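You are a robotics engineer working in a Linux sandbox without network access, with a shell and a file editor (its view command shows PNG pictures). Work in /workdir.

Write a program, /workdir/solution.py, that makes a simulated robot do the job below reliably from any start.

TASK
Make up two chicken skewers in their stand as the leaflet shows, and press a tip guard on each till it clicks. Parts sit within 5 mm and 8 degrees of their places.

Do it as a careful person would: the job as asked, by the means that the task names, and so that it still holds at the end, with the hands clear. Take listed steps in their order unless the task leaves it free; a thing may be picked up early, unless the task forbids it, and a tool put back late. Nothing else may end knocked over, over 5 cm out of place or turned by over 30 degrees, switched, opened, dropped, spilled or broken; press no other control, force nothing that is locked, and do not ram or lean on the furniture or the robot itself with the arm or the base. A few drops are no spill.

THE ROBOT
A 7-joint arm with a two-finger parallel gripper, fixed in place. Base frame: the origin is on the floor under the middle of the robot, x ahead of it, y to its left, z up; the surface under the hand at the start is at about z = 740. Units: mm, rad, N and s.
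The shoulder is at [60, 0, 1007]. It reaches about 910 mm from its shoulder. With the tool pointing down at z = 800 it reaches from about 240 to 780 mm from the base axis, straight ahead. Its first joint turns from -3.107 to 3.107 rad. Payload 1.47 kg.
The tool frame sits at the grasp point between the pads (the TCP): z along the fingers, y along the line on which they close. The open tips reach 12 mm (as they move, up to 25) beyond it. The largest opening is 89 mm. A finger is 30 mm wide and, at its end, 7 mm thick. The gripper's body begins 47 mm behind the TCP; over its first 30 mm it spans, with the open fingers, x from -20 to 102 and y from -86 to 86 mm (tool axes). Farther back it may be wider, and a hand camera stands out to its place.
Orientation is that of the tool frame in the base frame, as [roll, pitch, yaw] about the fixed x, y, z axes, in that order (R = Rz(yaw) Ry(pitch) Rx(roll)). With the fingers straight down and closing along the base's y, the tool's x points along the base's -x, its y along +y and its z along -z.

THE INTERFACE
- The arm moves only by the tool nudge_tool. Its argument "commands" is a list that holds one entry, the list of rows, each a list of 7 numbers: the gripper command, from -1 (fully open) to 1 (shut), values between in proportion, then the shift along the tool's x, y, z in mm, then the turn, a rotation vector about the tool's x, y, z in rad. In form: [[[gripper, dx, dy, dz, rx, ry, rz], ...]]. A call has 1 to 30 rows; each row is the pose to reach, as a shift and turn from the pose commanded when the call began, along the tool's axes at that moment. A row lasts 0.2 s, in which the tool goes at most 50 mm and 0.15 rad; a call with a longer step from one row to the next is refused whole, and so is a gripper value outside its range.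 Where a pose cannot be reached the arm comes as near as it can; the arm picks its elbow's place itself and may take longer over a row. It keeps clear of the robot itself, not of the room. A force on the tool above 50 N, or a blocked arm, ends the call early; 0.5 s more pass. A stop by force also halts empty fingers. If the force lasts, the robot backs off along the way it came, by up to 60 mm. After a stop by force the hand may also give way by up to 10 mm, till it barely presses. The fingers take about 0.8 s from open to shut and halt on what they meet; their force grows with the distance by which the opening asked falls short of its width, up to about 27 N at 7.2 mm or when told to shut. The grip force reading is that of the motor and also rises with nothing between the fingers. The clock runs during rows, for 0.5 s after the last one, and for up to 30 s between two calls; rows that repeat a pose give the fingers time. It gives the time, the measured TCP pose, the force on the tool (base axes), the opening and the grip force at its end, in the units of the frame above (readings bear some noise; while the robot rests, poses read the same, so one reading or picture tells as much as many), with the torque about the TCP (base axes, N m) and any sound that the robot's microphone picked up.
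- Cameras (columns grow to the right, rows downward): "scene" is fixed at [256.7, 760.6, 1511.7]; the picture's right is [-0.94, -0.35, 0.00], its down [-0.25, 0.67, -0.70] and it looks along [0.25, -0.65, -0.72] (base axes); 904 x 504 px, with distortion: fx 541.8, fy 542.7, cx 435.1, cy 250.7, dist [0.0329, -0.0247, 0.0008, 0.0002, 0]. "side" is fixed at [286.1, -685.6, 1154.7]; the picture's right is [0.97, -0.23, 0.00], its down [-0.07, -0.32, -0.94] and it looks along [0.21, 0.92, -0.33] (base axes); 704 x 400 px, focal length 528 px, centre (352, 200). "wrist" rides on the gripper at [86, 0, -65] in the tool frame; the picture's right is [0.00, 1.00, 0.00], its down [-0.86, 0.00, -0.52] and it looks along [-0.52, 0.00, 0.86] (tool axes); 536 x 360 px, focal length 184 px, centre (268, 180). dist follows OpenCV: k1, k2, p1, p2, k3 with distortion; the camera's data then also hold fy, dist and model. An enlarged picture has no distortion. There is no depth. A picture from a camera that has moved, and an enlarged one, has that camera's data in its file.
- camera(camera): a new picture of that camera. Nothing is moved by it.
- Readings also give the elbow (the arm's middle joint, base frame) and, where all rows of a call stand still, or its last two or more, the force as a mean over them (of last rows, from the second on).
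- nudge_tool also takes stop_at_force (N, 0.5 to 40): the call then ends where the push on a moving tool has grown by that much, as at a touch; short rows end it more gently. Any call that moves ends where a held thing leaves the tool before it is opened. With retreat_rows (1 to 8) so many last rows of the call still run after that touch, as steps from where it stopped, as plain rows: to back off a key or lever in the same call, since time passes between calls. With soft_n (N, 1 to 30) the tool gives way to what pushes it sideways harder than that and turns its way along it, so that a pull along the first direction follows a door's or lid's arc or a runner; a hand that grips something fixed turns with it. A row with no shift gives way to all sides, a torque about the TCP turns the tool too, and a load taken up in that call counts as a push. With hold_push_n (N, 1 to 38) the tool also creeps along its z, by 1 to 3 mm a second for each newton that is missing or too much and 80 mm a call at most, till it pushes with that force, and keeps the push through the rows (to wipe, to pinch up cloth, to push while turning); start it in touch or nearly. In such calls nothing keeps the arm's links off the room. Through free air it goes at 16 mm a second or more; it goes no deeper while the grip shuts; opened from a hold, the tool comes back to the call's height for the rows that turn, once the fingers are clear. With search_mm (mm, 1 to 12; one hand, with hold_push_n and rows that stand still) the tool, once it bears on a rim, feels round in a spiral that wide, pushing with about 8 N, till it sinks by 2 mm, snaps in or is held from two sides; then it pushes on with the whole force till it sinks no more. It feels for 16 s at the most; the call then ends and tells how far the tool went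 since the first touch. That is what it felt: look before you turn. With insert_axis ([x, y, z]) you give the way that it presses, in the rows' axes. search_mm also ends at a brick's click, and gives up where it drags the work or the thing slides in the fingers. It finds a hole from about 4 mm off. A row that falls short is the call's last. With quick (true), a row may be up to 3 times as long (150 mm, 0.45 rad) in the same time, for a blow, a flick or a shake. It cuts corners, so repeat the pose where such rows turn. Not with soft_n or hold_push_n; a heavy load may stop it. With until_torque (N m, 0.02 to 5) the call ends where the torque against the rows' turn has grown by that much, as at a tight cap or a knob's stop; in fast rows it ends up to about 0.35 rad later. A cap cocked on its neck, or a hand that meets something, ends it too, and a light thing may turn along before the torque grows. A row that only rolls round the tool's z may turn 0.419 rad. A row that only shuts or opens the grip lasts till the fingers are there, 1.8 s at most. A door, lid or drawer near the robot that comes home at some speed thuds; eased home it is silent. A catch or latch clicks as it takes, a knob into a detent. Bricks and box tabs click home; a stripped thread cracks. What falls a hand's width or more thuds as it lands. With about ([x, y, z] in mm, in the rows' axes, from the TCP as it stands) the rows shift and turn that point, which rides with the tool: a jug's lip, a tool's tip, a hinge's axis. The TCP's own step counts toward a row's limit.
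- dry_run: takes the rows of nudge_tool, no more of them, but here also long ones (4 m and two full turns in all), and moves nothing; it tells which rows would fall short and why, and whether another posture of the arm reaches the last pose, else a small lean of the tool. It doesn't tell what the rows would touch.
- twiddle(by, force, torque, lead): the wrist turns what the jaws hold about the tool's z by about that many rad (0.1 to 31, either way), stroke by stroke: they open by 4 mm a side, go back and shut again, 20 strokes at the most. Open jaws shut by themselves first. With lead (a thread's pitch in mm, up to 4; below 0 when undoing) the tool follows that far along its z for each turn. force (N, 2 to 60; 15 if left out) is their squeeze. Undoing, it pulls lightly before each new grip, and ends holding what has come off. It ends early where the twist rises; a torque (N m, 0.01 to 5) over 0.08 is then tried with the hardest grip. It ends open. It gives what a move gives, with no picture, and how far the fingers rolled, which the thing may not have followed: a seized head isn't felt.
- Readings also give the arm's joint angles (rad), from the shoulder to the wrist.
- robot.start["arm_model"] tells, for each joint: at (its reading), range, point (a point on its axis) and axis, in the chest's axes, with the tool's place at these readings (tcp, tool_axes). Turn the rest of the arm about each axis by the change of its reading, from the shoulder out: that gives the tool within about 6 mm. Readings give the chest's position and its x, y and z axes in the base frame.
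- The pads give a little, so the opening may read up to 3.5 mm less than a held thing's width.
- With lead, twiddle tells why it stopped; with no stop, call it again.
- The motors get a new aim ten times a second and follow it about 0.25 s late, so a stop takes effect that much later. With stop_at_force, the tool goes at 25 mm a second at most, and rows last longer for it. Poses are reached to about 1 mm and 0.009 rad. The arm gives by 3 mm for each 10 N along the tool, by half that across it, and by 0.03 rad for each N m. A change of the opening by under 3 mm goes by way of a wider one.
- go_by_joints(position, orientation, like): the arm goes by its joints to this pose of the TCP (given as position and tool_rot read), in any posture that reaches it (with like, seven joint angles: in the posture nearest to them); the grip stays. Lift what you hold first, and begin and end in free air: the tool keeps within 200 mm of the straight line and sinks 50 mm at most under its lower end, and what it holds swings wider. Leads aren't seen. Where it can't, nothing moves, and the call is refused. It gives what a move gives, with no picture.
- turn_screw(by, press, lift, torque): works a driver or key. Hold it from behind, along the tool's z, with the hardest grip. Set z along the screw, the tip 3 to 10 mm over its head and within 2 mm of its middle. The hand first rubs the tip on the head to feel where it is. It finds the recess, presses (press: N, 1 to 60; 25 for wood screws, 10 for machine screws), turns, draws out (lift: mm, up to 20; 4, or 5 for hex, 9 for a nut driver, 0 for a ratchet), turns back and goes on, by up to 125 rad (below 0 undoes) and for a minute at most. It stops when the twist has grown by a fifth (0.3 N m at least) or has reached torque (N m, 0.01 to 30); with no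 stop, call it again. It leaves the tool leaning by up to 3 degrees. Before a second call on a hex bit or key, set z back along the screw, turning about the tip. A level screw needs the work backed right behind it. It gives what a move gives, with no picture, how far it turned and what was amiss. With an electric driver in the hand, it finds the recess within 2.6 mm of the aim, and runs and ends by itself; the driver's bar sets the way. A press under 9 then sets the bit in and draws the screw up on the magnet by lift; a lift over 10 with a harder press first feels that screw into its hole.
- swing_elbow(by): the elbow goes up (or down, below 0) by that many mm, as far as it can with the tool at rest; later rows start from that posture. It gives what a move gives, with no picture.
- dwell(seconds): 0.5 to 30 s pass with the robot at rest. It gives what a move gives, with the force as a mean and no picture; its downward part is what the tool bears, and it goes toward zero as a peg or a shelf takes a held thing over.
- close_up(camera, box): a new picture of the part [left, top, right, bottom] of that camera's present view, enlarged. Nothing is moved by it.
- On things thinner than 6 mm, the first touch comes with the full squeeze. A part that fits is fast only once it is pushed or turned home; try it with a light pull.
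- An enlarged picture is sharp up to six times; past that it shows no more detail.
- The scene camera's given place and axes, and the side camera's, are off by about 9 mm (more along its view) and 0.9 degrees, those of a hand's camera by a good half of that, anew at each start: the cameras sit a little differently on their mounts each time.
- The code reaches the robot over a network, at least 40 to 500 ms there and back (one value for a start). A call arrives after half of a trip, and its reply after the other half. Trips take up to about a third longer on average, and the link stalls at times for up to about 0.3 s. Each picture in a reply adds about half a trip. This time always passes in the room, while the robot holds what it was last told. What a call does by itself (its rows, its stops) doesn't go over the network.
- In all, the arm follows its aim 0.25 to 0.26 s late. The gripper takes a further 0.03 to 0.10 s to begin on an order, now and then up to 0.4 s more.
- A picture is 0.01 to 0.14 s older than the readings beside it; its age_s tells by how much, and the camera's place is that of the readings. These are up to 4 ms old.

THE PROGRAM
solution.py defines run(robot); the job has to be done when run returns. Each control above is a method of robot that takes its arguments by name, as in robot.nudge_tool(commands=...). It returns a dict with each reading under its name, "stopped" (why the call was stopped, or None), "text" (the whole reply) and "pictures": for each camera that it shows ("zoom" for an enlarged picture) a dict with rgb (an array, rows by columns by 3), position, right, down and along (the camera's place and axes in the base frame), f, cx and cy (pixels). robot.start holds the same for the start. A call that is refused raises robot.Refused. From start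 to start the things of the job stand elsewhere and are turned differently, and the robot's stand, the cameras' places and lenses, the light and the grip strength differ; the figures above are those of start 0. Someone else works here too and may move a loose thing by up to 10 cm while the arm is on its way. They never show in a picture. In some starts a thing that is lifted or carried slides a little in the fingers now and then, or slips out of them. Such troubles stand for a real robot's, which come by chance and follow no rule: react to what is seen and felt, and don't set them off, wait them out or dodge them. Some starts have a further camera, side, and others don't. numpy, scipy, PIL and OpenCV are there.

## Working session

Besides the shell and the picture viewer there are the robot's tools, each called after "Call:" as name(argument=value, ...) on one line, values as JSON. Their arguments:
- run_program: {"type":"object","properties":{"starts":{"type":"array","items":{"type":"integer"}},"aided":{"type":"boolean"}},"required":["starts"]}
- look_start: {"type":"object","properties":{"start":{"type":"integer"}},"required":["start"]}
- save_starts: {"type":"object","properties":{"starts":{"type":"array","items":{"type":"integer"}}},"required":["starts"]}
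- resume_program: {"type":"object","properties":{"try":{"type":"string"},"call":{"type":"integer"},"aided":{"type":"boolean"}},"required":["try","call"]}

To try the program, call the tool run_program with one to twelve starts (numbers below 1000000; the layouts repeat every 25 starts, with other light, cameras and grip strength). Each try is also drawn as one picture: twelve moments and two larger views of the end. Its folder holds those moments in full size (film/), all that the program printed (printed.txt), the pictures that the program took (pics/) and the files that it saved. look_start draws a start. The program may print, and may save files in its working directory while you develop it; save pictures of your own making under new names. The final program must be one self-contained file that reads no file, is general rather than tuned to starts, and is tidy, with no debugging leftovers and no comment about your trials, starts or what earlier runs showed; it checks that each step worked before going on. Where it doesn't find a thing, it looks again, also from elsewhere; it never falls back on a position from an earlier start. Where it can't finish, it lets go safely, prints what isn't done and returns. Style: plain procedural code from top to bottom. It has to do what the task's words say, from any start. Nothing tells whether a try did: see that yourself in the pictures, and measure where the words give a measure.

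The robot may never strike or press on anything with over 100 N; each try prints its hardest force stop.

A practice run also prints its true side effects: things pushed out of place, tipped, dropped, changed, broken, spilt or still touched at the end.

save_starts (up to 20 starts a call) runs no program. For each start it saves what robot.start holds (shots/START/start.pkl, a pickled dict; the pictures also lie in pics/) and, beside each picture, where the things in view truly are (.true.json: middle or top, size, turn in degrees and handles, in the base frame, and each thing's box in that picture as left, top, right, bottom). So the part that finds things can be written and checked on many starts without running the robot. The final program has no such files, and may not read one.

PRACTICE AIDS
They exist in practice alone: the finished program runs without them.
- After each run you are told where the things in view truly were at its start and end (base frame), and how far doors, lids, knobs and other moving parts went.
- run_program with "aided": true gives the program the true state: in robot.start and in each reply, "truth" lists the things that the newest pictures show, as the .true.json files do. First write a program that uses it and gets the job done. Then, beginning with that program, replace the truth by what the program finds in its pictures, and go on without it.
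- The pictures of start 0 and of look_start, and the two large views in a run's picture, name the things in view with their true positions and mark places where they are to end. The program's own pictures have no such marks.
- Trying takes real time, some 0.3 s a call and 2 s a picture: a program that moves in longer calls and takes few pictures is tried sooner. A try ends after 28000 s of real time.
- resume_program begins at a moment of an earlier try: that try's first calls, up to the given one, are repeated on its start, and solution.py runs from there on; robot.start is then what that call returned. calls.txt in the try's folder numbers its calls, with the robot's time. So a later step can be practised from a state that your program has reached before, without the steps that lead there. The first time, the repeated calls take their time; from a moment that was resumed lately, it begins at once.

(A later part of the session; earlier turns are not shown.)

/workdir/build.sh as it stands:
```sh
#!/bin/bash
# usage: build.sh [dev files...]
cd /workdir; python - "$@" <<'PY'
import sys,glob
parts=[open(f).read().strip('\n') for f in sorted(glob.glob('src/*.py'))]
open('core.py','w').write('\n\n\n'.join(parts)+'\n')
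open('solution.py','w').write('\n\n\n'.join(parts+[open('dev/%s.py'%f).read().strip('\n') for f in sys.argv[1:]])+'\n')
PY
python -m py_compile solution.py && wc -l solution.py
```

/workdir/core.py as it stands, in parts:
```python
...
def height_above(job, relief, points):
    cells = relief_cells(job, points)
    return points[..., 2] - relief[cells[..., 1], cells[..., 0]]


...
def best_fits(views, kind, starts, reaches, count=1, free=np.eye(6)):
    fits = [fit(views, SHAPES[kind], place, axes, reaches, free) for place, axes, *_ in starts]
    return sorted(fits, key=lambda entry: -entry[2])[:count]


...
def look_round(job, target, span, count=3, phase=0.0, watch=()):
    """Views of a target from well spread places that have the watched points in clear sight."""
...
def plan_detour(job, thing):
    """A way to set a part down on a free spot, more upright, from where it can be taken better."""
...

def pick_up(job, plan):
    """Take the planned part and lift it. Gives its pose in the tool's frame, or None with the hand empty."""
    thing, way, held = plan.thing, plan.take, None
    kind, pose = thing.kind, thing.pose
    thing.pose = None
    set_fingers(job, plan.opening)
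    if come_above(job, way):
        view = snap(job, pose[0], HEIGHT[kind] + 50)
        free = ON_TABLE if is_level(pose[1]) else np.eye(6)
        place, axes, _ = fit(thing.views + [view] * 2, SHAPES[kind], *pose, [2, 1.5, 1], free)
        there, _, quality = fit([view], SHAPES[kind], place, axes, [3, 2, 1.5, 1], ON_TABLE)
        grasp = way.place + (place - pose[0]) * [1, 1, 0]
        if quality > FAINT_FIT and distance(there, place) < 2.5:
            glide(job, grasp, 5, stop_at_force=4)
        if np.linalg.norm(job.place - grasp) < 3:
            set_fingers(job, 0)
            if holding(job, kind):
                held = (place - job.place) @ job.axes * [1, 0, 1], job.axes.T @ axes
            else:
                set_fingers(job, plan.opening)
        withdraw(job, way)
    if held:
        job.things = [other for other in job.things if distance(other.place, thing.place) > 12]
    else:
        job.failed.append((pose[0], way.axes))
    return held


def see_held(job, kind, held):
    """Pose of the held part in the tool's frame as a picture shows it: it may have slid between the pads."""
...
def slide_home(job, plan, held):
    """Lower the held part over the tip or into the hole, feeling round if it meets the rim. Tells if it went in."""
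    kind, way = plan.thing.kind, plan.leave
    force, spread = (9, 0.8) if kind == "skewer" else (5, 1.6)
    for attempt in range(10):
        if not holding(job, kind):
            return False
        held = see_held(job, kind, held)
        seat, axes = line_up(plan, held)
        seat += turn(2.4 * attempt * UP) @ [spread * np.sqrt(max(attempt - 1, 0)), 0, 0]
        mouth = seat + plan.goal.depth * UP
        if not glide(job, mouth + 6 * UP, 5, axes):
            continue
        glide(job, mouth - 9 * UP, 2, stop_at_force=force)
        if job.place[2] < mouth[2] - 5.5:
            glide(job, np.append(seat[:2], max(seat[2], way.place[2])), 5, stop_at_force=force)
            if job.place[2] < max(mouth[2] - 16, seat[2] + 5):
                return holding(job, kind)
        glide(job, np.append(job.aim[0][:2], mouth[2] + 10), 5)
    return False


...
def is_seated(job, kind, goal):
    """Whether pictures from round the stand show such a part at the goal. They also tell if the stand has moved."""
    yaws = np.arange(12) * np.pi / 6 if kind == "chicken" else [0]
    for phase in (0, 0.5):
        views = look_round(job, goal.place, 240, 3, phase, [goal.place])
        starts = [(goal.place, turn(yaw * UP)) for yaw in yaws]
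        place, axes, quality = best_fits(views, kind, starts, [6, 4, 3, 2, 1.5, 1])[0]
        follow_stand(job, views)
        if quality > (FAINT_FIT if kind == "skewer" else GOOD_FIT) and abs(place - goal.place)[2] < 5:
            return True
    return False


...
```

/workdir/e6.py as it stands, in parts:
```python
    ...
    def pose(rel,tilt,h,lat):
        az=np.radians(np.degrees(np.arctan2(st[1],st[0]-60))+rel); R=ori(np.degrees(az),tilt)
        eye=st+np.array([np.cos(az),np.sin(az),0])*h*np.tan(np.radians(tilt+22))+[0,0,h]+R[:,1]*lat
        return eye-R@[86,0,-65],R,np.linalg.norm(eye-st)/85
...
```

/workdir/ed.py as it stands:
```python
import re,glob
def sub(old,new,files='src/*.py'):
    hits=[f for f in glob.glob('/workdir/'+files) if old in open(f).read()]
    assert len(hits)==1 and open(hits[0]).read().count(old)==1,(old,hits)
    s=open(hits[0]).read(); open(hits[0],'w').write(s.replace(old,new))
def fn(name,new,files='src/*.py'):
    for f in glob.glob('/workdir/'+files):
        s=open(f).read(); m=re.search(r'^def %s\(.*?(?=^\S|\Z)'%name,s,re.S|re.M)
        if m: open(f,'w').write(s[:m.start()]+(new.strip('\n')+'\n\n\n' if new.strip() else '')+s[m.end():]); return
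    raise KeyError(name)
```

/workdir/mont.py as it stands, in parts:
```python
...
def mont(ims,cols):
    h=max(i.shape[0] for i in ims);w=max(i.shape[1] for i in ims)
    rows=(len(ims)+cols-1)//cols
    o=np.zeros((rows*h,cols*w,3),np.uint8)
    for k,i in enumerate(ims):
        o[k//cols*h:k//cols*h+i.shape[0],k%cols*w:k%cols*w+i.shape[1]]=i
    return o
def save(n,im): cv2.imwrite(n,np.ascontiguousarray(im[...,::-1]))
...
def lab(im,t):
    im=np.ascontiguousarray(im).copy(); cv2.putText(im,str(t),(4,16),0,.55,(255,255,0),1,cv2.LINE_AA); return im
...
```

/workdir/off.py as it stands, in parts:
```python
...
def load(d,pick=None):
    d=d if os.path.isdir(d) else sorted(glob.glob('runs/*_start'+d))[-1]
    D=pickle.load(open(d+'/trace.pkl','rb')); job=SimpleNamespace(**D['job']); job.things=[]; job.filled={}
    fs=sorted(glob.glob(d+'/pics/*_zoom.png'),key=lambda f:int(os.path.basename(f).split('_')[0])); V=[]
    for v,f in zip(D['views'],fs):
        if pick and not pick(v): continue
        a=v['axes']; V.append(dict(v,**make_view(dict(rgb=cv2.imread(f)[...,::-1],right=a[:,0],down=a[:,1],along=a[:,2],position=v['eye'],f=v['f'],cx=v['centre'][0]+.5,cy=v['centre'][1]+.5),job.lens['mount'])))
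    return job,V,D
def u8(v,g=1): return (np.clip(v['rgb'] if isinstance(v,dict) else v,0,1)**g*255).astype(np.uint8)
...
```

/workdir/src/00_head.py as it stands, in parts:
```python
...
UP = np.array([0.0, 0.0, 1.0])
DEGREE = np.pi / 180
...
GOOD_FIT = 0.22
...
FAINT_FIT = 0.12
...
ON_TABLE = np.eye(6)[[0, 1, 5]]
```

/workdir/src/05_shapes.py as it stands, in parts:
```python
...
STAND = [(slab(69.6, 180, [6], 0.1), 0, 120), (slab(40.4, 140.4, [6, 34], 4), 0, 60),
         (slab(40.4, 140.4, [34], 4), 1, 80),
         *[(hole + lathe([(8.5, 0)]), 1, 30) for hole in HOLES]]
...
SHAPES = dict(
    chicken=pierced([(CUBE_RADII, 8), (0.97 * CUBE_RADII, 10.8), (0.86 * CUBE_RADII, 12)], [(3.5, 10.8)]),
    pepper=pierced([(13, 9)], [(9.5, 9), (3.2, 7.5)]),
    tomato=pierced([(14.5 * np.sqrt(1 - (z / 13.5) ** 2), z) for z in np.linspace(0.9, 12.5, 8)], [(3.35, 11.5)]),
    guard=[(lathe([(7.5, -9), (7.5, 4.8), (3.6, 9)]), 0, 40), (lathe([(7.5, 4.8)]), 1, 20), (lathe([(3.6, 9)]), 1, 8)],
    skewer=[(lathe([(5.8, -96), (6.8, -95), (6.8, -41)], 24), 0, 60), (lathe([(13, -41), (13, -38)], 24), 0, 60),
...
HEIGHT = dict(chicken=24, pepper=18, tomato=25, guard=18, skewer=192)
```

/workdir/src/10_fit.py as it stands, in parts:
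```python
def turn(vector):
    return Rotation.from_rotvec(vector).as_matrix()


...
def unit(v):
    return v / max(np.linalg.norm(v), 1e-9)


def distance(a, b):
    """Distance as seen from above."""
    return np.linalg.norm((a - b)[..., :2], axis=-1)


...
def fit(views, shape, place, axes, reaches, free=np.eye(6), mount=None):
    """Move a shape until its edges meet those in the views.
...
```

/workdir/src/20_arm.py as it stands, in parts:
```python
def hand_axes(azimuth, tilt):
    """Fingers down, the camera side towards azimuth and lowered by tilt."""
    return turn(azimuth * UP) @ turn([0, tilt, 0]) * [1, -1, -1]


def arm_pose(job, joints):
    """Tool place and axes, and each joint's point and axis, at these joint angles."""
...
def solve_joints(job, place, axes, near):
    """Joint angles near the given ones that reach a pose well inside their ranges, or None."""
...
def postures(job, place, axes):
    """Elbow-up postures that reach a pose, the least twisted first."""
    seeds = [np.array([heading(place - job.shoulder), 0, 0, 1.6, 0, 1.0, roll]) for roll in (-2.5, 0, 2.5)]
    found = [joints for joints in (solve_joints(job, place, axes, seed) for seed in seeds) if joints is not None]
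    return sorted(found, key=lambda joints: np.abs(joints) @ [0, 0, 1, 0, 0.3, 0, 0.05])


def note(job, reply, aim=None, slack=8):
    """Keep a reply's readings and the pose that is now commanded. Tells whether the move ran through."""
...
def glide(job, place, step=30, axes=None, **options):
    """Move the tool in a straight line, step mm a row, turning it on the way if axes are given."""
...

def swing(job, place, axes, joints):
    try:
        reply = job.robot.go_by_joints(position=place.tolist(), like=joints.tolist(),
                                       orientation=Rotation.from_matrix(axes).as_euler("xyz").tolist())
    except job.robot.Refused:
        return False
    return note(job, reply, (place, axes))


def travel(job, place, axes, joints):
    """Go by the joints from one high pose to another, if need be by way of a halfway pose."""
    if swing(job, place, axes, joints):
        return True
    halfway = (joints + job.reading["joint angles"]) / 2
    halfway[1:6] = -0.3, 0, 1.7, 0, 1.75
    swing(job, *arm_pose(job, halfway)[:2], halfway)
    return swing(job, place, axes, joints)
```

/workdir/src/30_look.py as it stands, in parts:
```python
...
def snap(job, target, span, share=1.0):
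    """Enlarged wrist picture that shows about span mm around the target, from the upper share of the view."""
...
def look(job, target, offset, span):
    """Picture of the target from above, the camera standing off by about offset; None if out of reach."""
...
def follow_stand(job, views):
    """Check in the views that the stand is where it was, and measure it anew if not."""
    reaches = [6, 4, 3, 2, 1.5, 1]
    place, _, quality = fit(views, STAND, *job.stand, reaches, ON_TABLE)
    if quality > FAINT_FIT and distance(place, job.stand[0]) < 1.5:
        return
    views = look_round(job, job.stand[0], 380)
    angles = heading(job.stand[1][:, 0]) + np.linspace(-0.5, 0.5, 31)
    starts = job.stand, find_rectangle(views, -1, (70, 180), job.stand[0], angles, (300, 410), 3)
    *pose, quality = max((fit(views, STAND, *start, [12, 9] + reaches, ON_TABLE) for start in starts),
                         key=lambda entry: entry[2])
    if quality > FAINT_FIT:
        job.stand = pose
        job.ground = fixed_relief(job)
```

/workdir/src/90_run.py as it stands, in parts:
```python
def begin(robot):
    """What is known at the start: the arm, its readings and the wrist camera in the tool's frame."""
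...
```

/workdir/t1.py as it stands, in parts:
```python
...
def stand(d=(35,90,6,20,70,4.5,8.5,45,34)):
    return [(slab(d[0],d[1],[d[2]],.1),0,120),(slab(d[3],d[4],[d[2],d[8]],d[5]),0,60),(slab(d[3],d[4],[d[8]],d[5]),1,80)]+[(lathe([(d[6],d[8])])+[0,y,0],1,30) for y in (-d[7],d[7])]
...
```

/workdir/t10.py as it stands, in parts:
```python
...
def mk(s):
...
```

View /workdir/runs/018_start104/film.png

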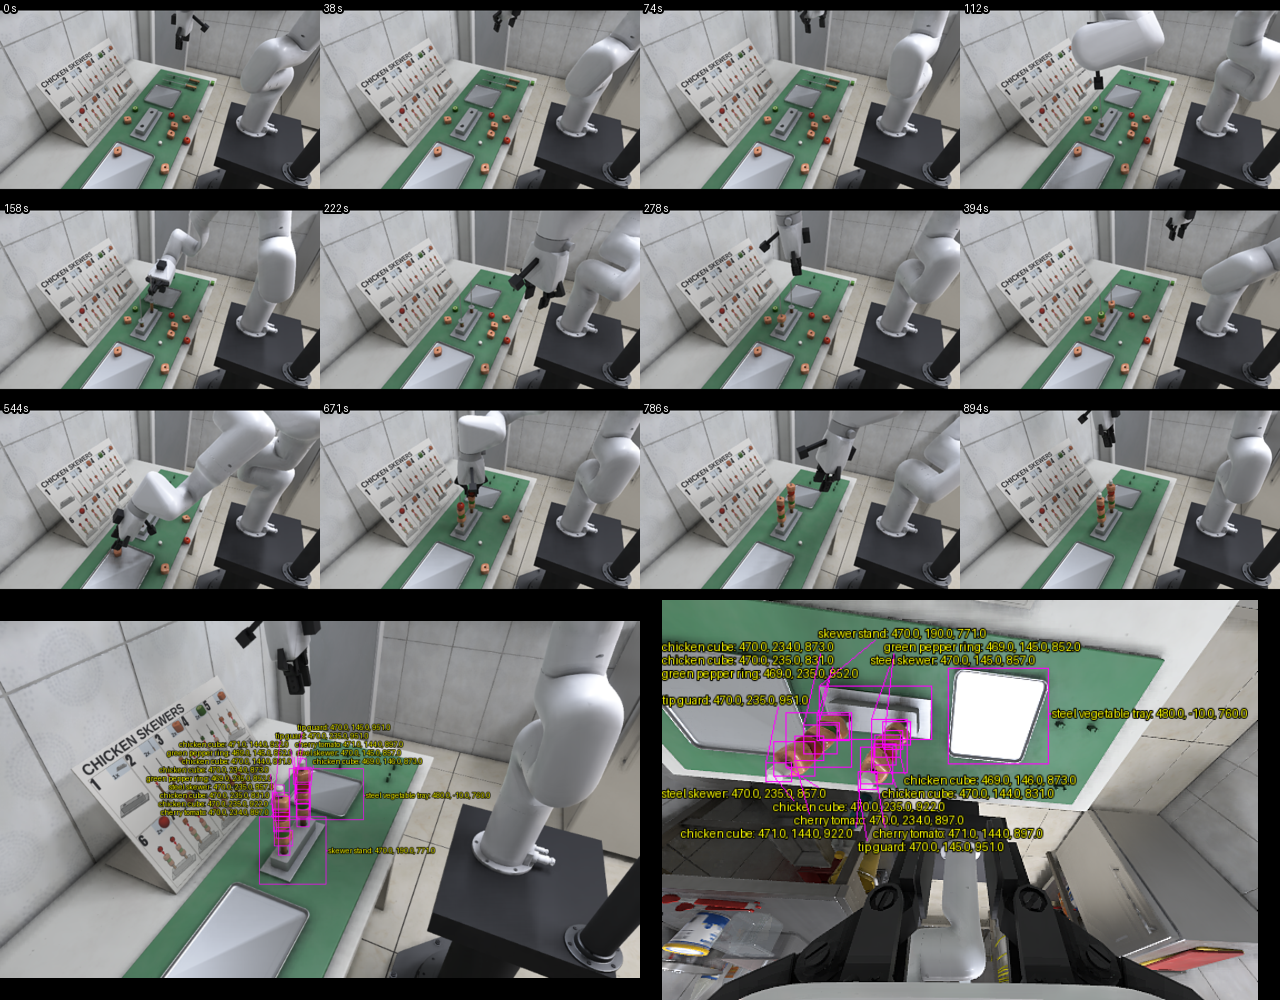

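```bash
cd /workdir && f=runs/018*/trace.txt; grep -B9 PICK_FAILED $f | cut -c1-200 | head -32; grep -A16 "^pose pepper" $f | tail -36 | head -3 | cut -c1-160;  grep -B3 -A9 "held tomato .-4.49" $f | cut -c1-160; grep follow_stand $f | tr '\n' ' '; cat > t19.py <<'E'
from off import *
ns=list(map(int,sys.argv[2:]))
job,V,D=load(sys.argv[1],lambda v:v['n'] in ns)
save('v/a.png',mont([lab(u8(v,.8),v['n']) for v in V],3))
E
```

```text
SEATED pepper TRUTH pepper d[-0.4  0.   0.2] yaw98 tilt0 stand [469.4  190.   753.81] [[470.0, 190.0, 771.0]]
   REFUSED go_by_joints add_part/choose_plan/examine/look_round/look/travel/swing {'position': array([ 122.24, -284.32, 1047.  ]), 'like': array([-1.35, -0.64, -0.  ,  2.37, -0.  ,  1.42, -0.  ]), 'or
   REFUSED go_by_joints add_part/choose_plan/examine/look_round/look/travel/swing {'position': array([ 122.24, -284.32, 1047.  ]), 'like': array([-1.35, -0.64, -0.  ,  2.37, -0.  ,  1.42, -0.  ]), 'or
pose pepper [79, 80, 81] [ 280.18 -233.12  752.84] tilt90 q0.47 TRUTH pepper d[ 0.8  1.1 -0.8] yaw-88 tilt90
plan pepper [ 280.18 -233.12  752.84] cost1.2 hold [ 4.  0. 24.] tilt65 az 2->-90 open 39.9 goal [469.46 145.   851.81]
  #245 t389 pick_up/set_fingers/glide [304.9, -305.7, 1047.0] F [0.4, 0.1, 0.2] gap 40.3  {'mean force': [-0.06, -0.06, 0.3]}
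   REFUSED go_by_joints add_part/pick_up/come_above/travel/swing {'position': array([ 266.25, -233.6 , 1047.2 ]), 'like': array([-1.17, -0.78,  0.03,  2.55,  0.46,  1.23, -1.31]), 'orientation': array
  #246 t390 come_above/travel/swing [247.9, -309.3, 1190.0] F [0.1, 0.1, -0.7] gap 40.3  
   REFUSED go_by_joints add_part/pick_up/come_above/travel/swing {'position': array([ 266.25, -233.6 , 1047.2 ]), 'like': array([-1.17, -0.78,  0.03,  2.55,  0.46,  1.23, -1.31]), 'orientation': array
PICK_FAILED
   REFUSED go_by_joints add_part/choose_plan/examine/look_round/look/travel/swing {'position': array([ 121.88, -284.38, 1047.  ]), 'like': array([-1.36, -0.64, -0.  ,  2.37, -0.  ,  1.42, -0.  ]), 'or
   REFUSED go_by_joints add_part/choose_plan/examine/look_round/look/travel/swing {'position': array([ 121.88, -284.38, 1047.  ]), 'like': array([-1.36, -0.64, -0.  ,  2.37, -0.  ,  1.42, -0.  ]), 'or
pose pepper [83, 84, 85] [ 280.26 -232.75  751.95] tilt90 q0.48 TRUTH pepper d[0.7 0.8 0. ] yaw-88 tilt90
plan pepper [ 280.26 -232.75  751.95] cost1.5 hold [ 0.  0. 24.] tilt-57 az -178->120 open 39.9 goal [469.46 145.   851.81]
  #256 t403 pick_up/set_fingers/glide [304.5, -305.3, 1047.0] F [-0.1, 0.5, 0.4] gap 40.3  {'mean force': [0.1, 0.15, -0.02]}
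   REFUSED go_by_joints add_part/pick_up/come_above/travel/swing {'position': array([ 267.3 , -233.18, 1047.31]), 'like': array([-1.28, -0.81,  0.05,  2.6 ,  0.62,  1.24,  1.7 ]), 'orientation': array
  #257 t405 come_above/travel/swing [231.6, -319.0, 1190.0] F [0.7, -0.6, 0.2] gap 40.3  
   REFUSED go_by_joints add_part/pick_up/come_above/travel/swing {'position': array([ 267.3 , -233.18, 1047.31]), 'like': array([-1.28, -0.81,  0.05,  2.6 ,  0.62,  1.24,  1.7 ]), 'orientation': array
PICK_FAILED
   REFUSED go_by_joints add_part/choose_plan/examine/look_round/look/travel/swing {'position': array([ 123.25, -284.18, 1047.  ]), 'like': array([-1.35, -0.64, -0.  ,  2.37, -0.  ,  1.42, -0.  ]), 'or
   REFUSED go_by_joints add_part/choose_plan/examine/look_round/look/travel/swing {'position': array([ 123.25, -284.18, 1047.  ]), 'like': array([-1.35, -0.64, -0.  ,  2.37, -0.  ,  1.42, -0.  ]), 'or
pose pepper [87, 88, 89] [ 280.31 -232.76  752.07] tilt90 q0.52 TRUTH pepper d[ 0.7  0.8 -0.1] yaw-88 tilt90
plan pepper [ 280.31 -232.76  752.07] cost2.2 hold [-4.  0. 24.] tilt38 az 2->-90 open 39.9 goal [469.46 145.   851.81]
  #267 t416 pick_up/set_fingers/glide [305.7, -305.3, 1047.1] F [0.3, 0.2, 0.1] gap 40.3  {'mean force': [0.23, -0.12, 0.31]}
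   REFUSED go_by_joints add_part/pick_up/come_above/travel/swing {'position': array([ 263.84, -233.28, 1045.32]), 'like': array([-1.16, -0.88, -0.22,  2.75,  0.79,  1.15, -1.65]), 'orientation': array
  #268 t418 come_above/travel/swing [249.2, -308.3, 1189.0] F [0.7, 0.2, -0.2] gap 40.3  
   REFUSED go_by_joints add_part/pick_up/come_above/travel/swing {'position': array([ 263.84, -233.28, 1045.32]), 'like': array([-1.16, -0.88, -0.22,  2.75,  0.79,  1.15, -1.65]), 'orientation': array
PICK_FAILED
   REFUSED go_by_joints add_part/choose_plan/examine/look_round/look/travel/swing {'position': array([ 121.88, -284.38, 1047.  ]), 'like': array([-1.36, -0.64, 
pose pepper [83, 84, 85] [ 280.26 -232.75  751.95] tilt90 q0.48 TRUTH pepper d[0.7 0.8 0. ] yaw-88 tilt90
plan pepper [ 280.26 -232.75  751.95] cost1.5 hold [ 0.  0. 24.] tilt-57 az -178->120 open 39.9 goal [469.46 145.   851.81]
   view 134 ['see_held'] TRUTH tomato d[-0.  -1.3 -0.7] yaw105 tilt0
   fit see_held q0.17 [-0.19  0.25  0.15]
   best see_held tomato q0.36 [-1.97  2.97  2.8 ]
held tomato [-4.49 -0.22 12.43] moved [ 3.57 -0.22 -2.78] turned [-0.15 -0.89 -0.01]
  #419 t662 deliver/slide_home/glide [467.3, 149.5, 983.6] F [-0.7, -0.2, -0.2] gap 29.3  
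  #420 t664 deliver/slide_home/glide [467.8, 148.6, 980.3] F [0.0, 0.6, 0.5] gap 29.3 stopped in row 5: the force on the tool changed by as much as was asked; t
  #421 t664 deliver/slide_home/glide [467.1, 149.1, 987.7] F [0.2, -0.9, 0.4] gap 29.3  
   view 135 ['see_held'] TRUTH tomato d[ 2.9 -4.1 -2.3] yaw105 tilt0
   fit see_held q0.52 [ 0.13 -0.48  0.3 ]
   best see_held tomato q0.53 [ 0.9  -2.05 -1.14]
held tomato [-4.96 -0.34 12.13] moved [-0.48 -0.13 -0.3 ] turned [-0.05 -1.35  0.02]
  #423 t666 deliver/slide_home/glide [466.8, 150.1, 983.3] F [0.4, -0.7, 0.2] gap 29.3  
  #424 t668 deliver/slide_home/glide [466.7, 149.8, 968.2] F [-0.3, 0.1, -0.2] gap 29.3  
   fit follow_stand q0.27 [ 0.14 -0.33  0.  ]    fit follow_stand q0.28 [-0.13 -0.37  0.  ]    fit follow_stand q0.20 [ 0.17 -0.4   0.  ]    fit follow_stand q0.27 [-0.06 -0.41  0.  ]    fit follow_stand q0.20 [-0.11 -0.28  0.  ]    fit follow_stand q0.24 [-0.03 -0.41  0.  ]    fit follow_stand q0.16 [ 0.21 -0.61  0.  ]    fit follow_stand q0.22 [-0.17 -0.45  0.  ]    fit follow_stand q0.12 [ 0.27 -0.41  0.  ]    fit follow_stand q0.13 [ 0.09 -0.43  0.  ]    fit follow_stand q0.13 [0.09 0.57 0.  ]    fit follow_stand q0.19 [-0.26  0.08  0.  ]    fit follow_stand q0.10 [ 0.16 -0.16  0.  ]    fit follow_stand q0.12 [-0.09 -0.12  0.  ]    fit follow_stand q0.12 [-0.09  0.88  0.  ]    fit follow_stand q0.16 [-0.03  0.01  0.  ]    fit follow_stand q0.10 [0.11 0.4  0.  ]    fit follow_stand q0.13 [ 0.04 -0.17  0.  ]    fit follow_stand q0.13 [0.05 0.83 0.  ]    fit follow_stand q0.12 [-0.02  0.28  0.  ] 
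```

```bash
cd /workdir && cat > t20.py <<'E'
from off import *
import re
acc=[];ref=[]
for d in sorted(glob.glob('runs/01[238]*')):
    D=pickle.load(open(d+'/trace.pkl','rb')); job=SimpleNamespace(**D['job'])
    for v in D['views']:
        if v['stack'][0] in('look','measure_stand') and distance(v['p'],job.shoulder)<420:
            j=postures(job,v['p'],v['R'])
            if j: acc.append([*j[0],distance(v['p'],job.shoulder),v['p'][2]])
    L=[l for l in open(d+'/trace.txt') if 'REFUSED' in l]
    for a,b in zip(L,L[1:]):
        if a==b:
            A=[np.array(x.split(','),float) for x in re.findall(r'\[(.*?)\]',a)]; ref.append([*A[1],distance(A[0],job.shoulder),A[0][2]])
acc=np.array(acc); ref=np.unique(np.array(ref).round(2),axis=0)
print(len(acc)); print(acc[np.argsort(-acc[:,3])][:40:3]); print(ref[np.argsort(ref[:,3])])
job,V,D=load('runs/018_start104',lambda v:'is_seated' in v['stack'])
rng=np.random.default_rng(0)
for i in range(0,len(V),12):
    print(max(fit(V[i:i+3],STAND,job.stand[0]+turn(rng.uniform(0,7)*UP)@[rng.uniform(20,100),0,0],job.stand[1],[6,4,3,2,1.5,1],ON_TABLE)[2] for _ in range(20)).round(2),fit(V[i:i+3],STAND,job.stand[0]+job.stand[1]@[0,30,0],job.stand[1],[6,4,3,2,1.5,1],ON_TABLE)[2].round(2),fit(V[i:i+3],STAND,*job.stand,[6,4,3,2,1.5,1],ON_TABLE)[2].round(2))
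E
python t20.py
```

```text
431
[[   0.52   -0.98   -0.      2.88    0.      0.5    -0.    357.36 1046.7 ]
 [   0.36   -0.98   -0.      2.83   -0.      0.61   -0.    350.13 1046.7 ]
 [   0.78   -0.96    0.      2.83    0.      0.6     0.    354.35 1047.  ]
 [   0.78   -0.96    0.      2.82    0.      0.62    0.    351.38 1046.9 ]
 [   0.55   -0.96    0.      2.81   -0.      0.64    0.    350.69 1046.8 ]
 [   0.42   -0.88    0.      2.8    -0.      0.52    0.    373.09 1047.2 ]
 [   0.15   -0.97   -0.      2.79    0.      0.7    -0.    343.69 1046.8 ]
 [   0.97   -0.85   -0.4     2.78   -0.68    0.45    0.49  395.15 1047.  ]
 [   0.98   -0.84   -0.4     2.78   -0.69    0.45    0.49  396.04 1047.2 ]
 [   0.98   -0.84   -0.41    2.78   -0.7     0.45    0.5   396.53 1047.  ]
 [   1.14   -0.94   -0.      2.77    0.      0.72   -0.01  344.76 1046.8 ]
 [   0.77   -0.82    0.      2.77   -0.      0.51    0.01  382.56 1047.3 ]
 [   0.75   -0.94    0.      2.75   -0.      0.76    0.01  342.69 1046.5 ]
 [   0.75   -0.94    0.      2.75   -0.      0.76    0.    342.62 1047.1 ]]
[[   1.24   -0.02    0.32    2.3     0.87   -0.67    2.52  580.02 1143.  ]
 [  -1.36   -0.64   -0.      2.37   -0.      1.42   -0.    290.93 1047.  ]
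 [  -1.35   -0.64   -0.      2.37   -0.      1.42   -0.    290.98 1047.  ]
 [  -1.36   -0.64   -0.      2.37   -0.      1.42   -0.    290.96 1047.  ]
 [  -1.35   -0.64   -0.      2.37   -0.      1.42   -0.    291.06 1047.  ]
 [  -1.37   -0.67    0.      2.4     0.      1.37    0.    295.87 1047.  ]
 [  -0.27   -0.89    0.76    2.51    0.47    0.88    0.2   392.63 1050.  ]
 [  -1.23   -0.81    0.      2.55   -0.      1.12    0.    315.28 1047.  ]
 [  -1.17   -0.78    0.03    2.55    0.46    1.23   -1.31  311.61 1047.2 ]
 [  -1.28   -0.81    0.05    2.6     0.62    1.24    1.7   312.   1047.31]
 [  -1.19   -0.7     0.      2.61   -0.      0.71    0.    388.32 1047.  ]
 [  -1.06   -0.93    0.      2.75   -0.      0.77    0.    341.55 1047.  ]
 [  -1.16   -0.88   -0.22    2.75    0.79    1.15   -1.65  309.78 1045.32]
 [  -1.19   -0.96    0.      2.81   -0.      0.65    0.    350.7  1047.  ]
 [  -1.04   -0.96    0.      2.83   -0.      0.59    0.    354.73 1047.  ]]
0.01 0.05 0.27
0.05 0.03 0.2
0.02 -0.01 0.12
-0.08 -0.01 0.12
-0.07 0.0 0.12
```

```bash
cd /workdir && cat > e8.py <<'E'
from ed import *
fn('swing','''
def swing(job, place, axes, joints):
    """Go to a pose by the joints. Tells whether the tool got there, or gives None if the arm knows no way."""
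    try:
        reply = job.robot.go_by_joints(position=place.tolist(), like=joints.tolist(),
                                       orientation=Rotation.from_matrix(axes).as_euler("xyz").tolist())
    except job.robot.Refused:
        return None
    return note(job, reply, (place, axes))
''')
fn('travel','''
def travel(job, place, axes, joints):
    """Go from one high pose to another; if need be by way of a halfway pose, and with the elbow farther aside."""
    arrived = swing(job, place, axes, joints)
    if arrived is None:
        halfway = (joints + job.reading["joint angles"]) / 2
        halfway[1:6] = -0.3, 0, 1.7, 0, 1.75
        swing(job, *arm_pose(job, halfway)[:2], halfway)
    for aside in np.array([0, 0.5, 1, -0.5, -1]) * -np.sign(joints[0]):
        if arrived is not None:
            break
        like = solve_joints(job, place, axes, joints + [aside, 0, -aside, 0, 0, 0, 0])
        if like is not None:
            arrived = swing(job, place, axes, like)
    return bool(arrived)
''')
sub('''                held = (place - job.place) @ job.axes * [1, 0, 1], job.axes.T @ axes
''','''                gripped = (place - job.place) @ job.axes * [1, 0, 1], job.axes.T @ axes
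                held = SimpleNamespace(pose=gripped, seen=see_held(job, kind, gripped))
''')
sub('''        held = see_held(job, kind, held)
        seat, axes = line_up(plan, held)
''','''        seen = see_held(job, kind, held.seen)
        slid = held.pose[0] + seen[0] - held.seen[0], seen[1] @ held.seen[1].T @ held.pose[1]
        seat, axes = line_up(plan, *(seen if attempt % 3 == 2 else slid))
''')
sub("spread * np.sqrt(max(attempt - 1, 0))","spread * np.sqrt(max(attempt - 2, 0))")
sub("for attempt in range(10):","for attempt in range(12):")
fn('line_up','''
def line_up(plan, middle, frame):
    """Tool place and axes with which a part, held at this pose in the tool's frame, stands upright on its seat."""
    height, axes = HEIGHT[plan.thing.kind], plan.leave.axes
    upward = frame[:, 2] * np.sign(axes[2] @ frame[:, 2])
    lean = np.cross(axes @ upward, UP)
    axes = turn(unit(lean) * np.clip(np.linalg.norm(lean) - 1 / height, 0, 0.3)) @ axes
    return plan.goal.place - height / 2 * UP - axes @ (middle - height / 2 * upward), axes
''')
fn('see_held','')
sub('def pick_up(job, plan):\n    """Take the planned part and lift it. Gives its pose in the tool\'s frame, or None with the hand empty."""','''def see_held(job, kind, guess):
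    """Pose of the held part in the tool's frame as a picture shows it, or the guess if the picture is unclear."""
    place, axes = job.place + job.axes @ guess[0], job.axes @ guess[1]
    views = [snap(job, place, HEIGHT[kind] + 50)]
    free = block_diag(job.axes.T * [[0.3], [0.1], [0.3]], job.axes.T * [[0.03], [0.3], [0.03]])
    reaches = [4, 3, 2, 1.5, 1, 1]
    found = fit(views, SHAPES[kind], place, axes, reaches, free)
    starts = [(place + job.axes @ [x, 0, z], turn(angle * job.axes[:, 1]) @ axes)
              for x, z, angle in product((-10, -5, 0, 5, 10), (-5, 0, 5), (-0.2, 0, 0.2))]
    other = best_fits(views, kind, starts, reaches, 1, free)[0]
    place, axes, quality = other if other[2] > found[2] + 0.12 else found
    return ((place - job.place) @ job.axes, job.axes.T @ axes) if quality > GOOD_FIT else guess


def pick_up(job, plan):
    """Take the planned part and lift it.

    Gives its pose in the tool's frame, as measured on the worktop and as seen in the hand; None if the hand is empty.
    """''')
sub("if quality > FAINT_FIT and distance(place, job.stand[0]) < 1.5:","if quality > FAINT_FIT / 2 and distance(place, job.stand[0]) < 1.5:")
sub("    if quality > FAINT_FIT:\n        job.stand","    if quality > FAINT_FIT / 2:\n        job.stand")
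sub("look_round(job, goal.place, 240, 3, phase, [goal.place])","look_round(job, (2 * goal.place + job.stand[0]) / 3, 240, 3, phase, [goal.place])")
E
python e8.py; cat > dev/refu.py <<'E'
def run(robot):
    job = begin(robot)
    for hd,r,tilt,az in ((-1.35,291,-15,0),(-1.1,312,-25,1.3),(-1.0,350,-45,0),(-0.7,330,-35,0),(-0.5,300,0,1),(-1.7,300,0,0),(-1.2,240,0,0),(-0.4,240,0,0),(1.3,240,0,0)):
        place=np.append(job.shoulder[:2]+r*np.array([np.cos(hd),np.sin(hd)]),1047); hand=hand_axes(hd+az,tilt*DEGREE)
        look(job,np.array([550,0,740.]),0,100)
        j=postures(job,place,hand)
        if j:
            ok=travel(job,place,hand,j[0]); print(hd,r,ok,j[0],job.reading['joint angles'],ok and glide(job,place-200*UP),ok and glide(job,place))
E
./build.sh trace refu full
```

```text
1201 solution.py
```

Call:
run_program(starts=[0], aided=true)

```text
start 0: the program ran to its end; ended at 93 s after 58 calls; force stops 0; side effects: none; picture: runs/019_start0/film.png
truly, at the start (base frame, mm): steel skewer middle [541.0, -130.0, 771.0], turned -90.0 degrees; chicken cube middle [564.0, 347.0, 770.0], turned -4.0 degrees; green pepper ring middle [670.0, 3.0, 763.0], turned 124.0 degrees; chicken cube middle [424.0, 258.0, 766.0], turned 75.0 degrees; cherry tomato middle [504.0, 162.0, 766.0], turned 161.0 degrees; chicken cube middle [438.0, 361.0, 766.0], turned -101.0 degrees; steel skewer middle [541.0, -190.0, 771.0], turned -90.0 degrees; chicken cube middle [474.0, 264.0, 766.0], turned -25.0 degrees; green pepper ring middle [682.0, 246.0, 763.0], turned 70.0 degrees; chicken cube middle [433.0, 463.0, 766.0], turned 85.0 degrees; cherry tomato middle [437.0, 97.0, 766.0], turned 51.0 degrees; chicken cube middle [410.0, 408.0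, 766.0], turned 85.0 degrees; tip guard middle [407.0, 10.0, 763.0], turned -17.0 degrees; tip guard middle [447.0, 30.0, 763.0], turned -78.0 degrees; steel vegetable tray middle [580.0, -10.0, 760.0], turned -90.0 degrees; skewer stand middle [570.0, 190.0, 771.0], turned -90.0 degrees
truly, at the end (base frame, mm): steel skewer middle [541.0, -130.0, 771.0], turned -90.0 degrees; chicken cube middle [564.0, 347.0, 770.0], turned -4.0 degrees; green pepper ring middle [670.0, 3.0, 763.0], turned 124.0 degrees; chicken cube middle [424.0, 258.0, 766.0], turned 75.0 degrees; cherry tomato middle [504.0, 162.0, 766.0], turned 161.0 degrees; chicken cube middle [438.0, 361.0, 766.0], turned -101.0 degrees; steel skewer middle [541.0, -190.0, 771.0], turned -90.0 degrees; chicken cube middle [474.0, 264.0, 766.0], turned -25.0 degrees; green pepper ring middle [682.0, 246.0, 763.0], turned 70.0 degrees; chicken cube middle [433.0, 463.0, 766.0], turned 85.0 degrees; cherry tomato middle [437.0, 97.0, 766.0], turned 51.0 degrees; chicken cube middle [410.0, 408.0, 766.0], turned 85.0 degrees; tip guard middle [407.0, 10.0, 763.0], turned -17.0 degrees; tip guard middle [447.0, 30.0, 763.0], turned -78.0 degrees
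-1.35 291 True [-1.35 -0.89 -0.    2.59 -0.    1.19 -0.  ] [-0.733, -0.998, -0.4, 2.569, -0.44, 1.293, 0.419] True True
-1.1 312 True [-1.32 -0.62 -0.07  2.41  0.4   1.36 -1.67] [-0.911, -0.675, -0.382, 2.428, 0.204, 1.293, -1.471] True True
-1.0 350 True [-1.   -1.05 -0.    2.93 -0.    0.48 -0.  ] [-0.881, -1.056, -0.14, 2.927, -0.258, 0.489, 0.182] True True
-0.7 330 True [-0.7  -1.03 -0.    2.82 -0.    0.75 -0.  ] [-0.703, -1.03, -0.002, 2.813, 0.009, 0.75, -0.009] True True
-0.5 300 True [-0.3  -0.63 -0.15  2.36 -0.09  1.4  -0.9 ] [-0.279, -0.63, -0.164, 2.36, -0.098, 1.401, -0.897] True True
-1.7 300 True [-1.7  -0.62 -0.    2.36 -0.    1.4  -0.  ] [-1.726, -0.616, 0.016, 2.358, 0.014, 1.401, -0.019] True True
-1.2 240 True [-1.2  -0.84 -0.    2.48 -0.    1.5  -0.  ] [-0.801, -0.878, -0.255, 2.478, -0.194, 1.527, 0.241] True True
-0.4 240 True [-0.4  -0.84 -0.    2.48 -0.    1.5  -0.  ] [-0.389, -0.838, -0.005, 2.482, -0.007, 1.497, 0.007] True True
1.3 240 True [ 1.3  -0.84 -0.    2.48 -0.    1.5  -0.  ] [1.26, -0.84, 0.024, 2.484, 0.019, 1.499, -0.024] True True
```

```bash
cd /workdir && ./build.sh trace full && cat > t21.py <<'E'
from t10 import *
s=int(sys.argv[1]); kind=sys.argv[2]; filled=int(sys.argv[3])
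job=mk(s); job.filled={0:filled,1:filled}; print(sys.argv[1:])
for y in (0,25,45,65,90,110):
    row=''
    for x in (-110,-90,-75,-62,-52,52,62,75,90,110):
        c=job.stand[0]+job.stand[1]@[x,y,0]; c[2]+=HEIGHT[kind]/2-height_above(job,job.ground,c)
        th=SimpleNamespace(kind=kind,place=c,score=1,pose=(c,job.stand[1]@turn(.3*UP))); job.things=[th]
        p=plan_detour(job,th); row+='%5.1f'%p.cost if p else '    X'
    print('%4d'%y,row,flush=True)
E
export OMP_NUM_THREADS=1 OPENBLAS_NUM_THREADS=1; time (printf "7 guard 146\n7 tomato 97\n7 chicken 31\n7 chicken 122\n" | xargs -L1 -P2 sh -c 'python t21.py $0 $1 $2 > v/map_$1_$2.txt'); cat v/map_*.txt
```

```text
1191 solution.py
['7', 'chicken', '122']
   0   0.0  0.0  0.1  0.3  0.4    X  1.0  0.1  0.0  0.0
  25   0.0  0.0  0.1  0.3  0.4    X    X  0.1  0.0  0.0
  45   0.0  0.0  0.1  0.4  0.7    X  1.2  2.2  0.4  0.1
  65   0.0  0.0  0.1  0.4  0.7    X    X  0.1  0.0  0.4
  90   0.0  0.0  0.0  0.3  0.4    X  0.3  0.0  0.0  0.0
 110   0.3  0.3  0.3  0.3  0.3  0.3  0.3  0.1  0.1  0.1
['7', 'chicken', '31']
   0   0.0  0.0  0.0  0.1  0.3  0.6  0.3  0.0  0.0  0.0
  25   0.0  0.0  0.0  0.1  0.3  1.5  0.3  0.1  0.0  0.0
  45   0.0  0.0  0.0  0.1  0.4    X  1.5  0.3  0.0  0.0
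  65   0.0  0.0  0.0  0.1  0.3    X  2.6  0.1  0.0  0.3
  90   0.0  0.0  0.0  0.1  0.3  0.3  0.3  3.8  0.0  0.0
 110   0.3  0.3  0.3  0.3  0.3  0.3  0.3  0.0  0.1  0.1
['7', 'guard', '146']
   0   0.0  0.0  0.0  0.3  0.3    X  1.0  0.0  0.0  0.0
  25   0.0  0.0  0.3  0.5  0.7    X  1.8  0.3  0.0  0.0
  45   0.0  0.0  0.3  0.6  0.7    X    X  0.7  0.3  0.0
  65   0.0  0.0  0.3  0.3  0.7    X    X  2.1  0.3  0.0
  90   0.0  0.0  0.0  0.3  0.3    X    X  3.9  0.0  0.0
 110   0.0  0.0  0.0  0.0  0.0  0.3  0.3  0.0  0.0  0.3
['7', 'tomato', '97']
   0   0.0  0.0  0.0  0.1  0.3    X  1.0  0.0  0.0  0.0
  25   0.0  0.0  0.1  0.4  0.4    X  0.5  0.1  0.0  0.0
  45   0.0  0.0  0.1  0.4  0.7    X  1.2  0.1  0.0  0.0
  65   0.0  0.0  0.1  0.3  0.4    X  1.2  0.1  0.0  0.0
  90   0.0  0.0  0.0  0.1  0.3  0.8  0.3  0.0  0.0  0.0
 110   0.0  0.0  0.0  0.0  0.0  0.3  0.3  0.0  0.0  0.1
real	8m49.870s
user	15m38.837s
sys	0m3.054s
```

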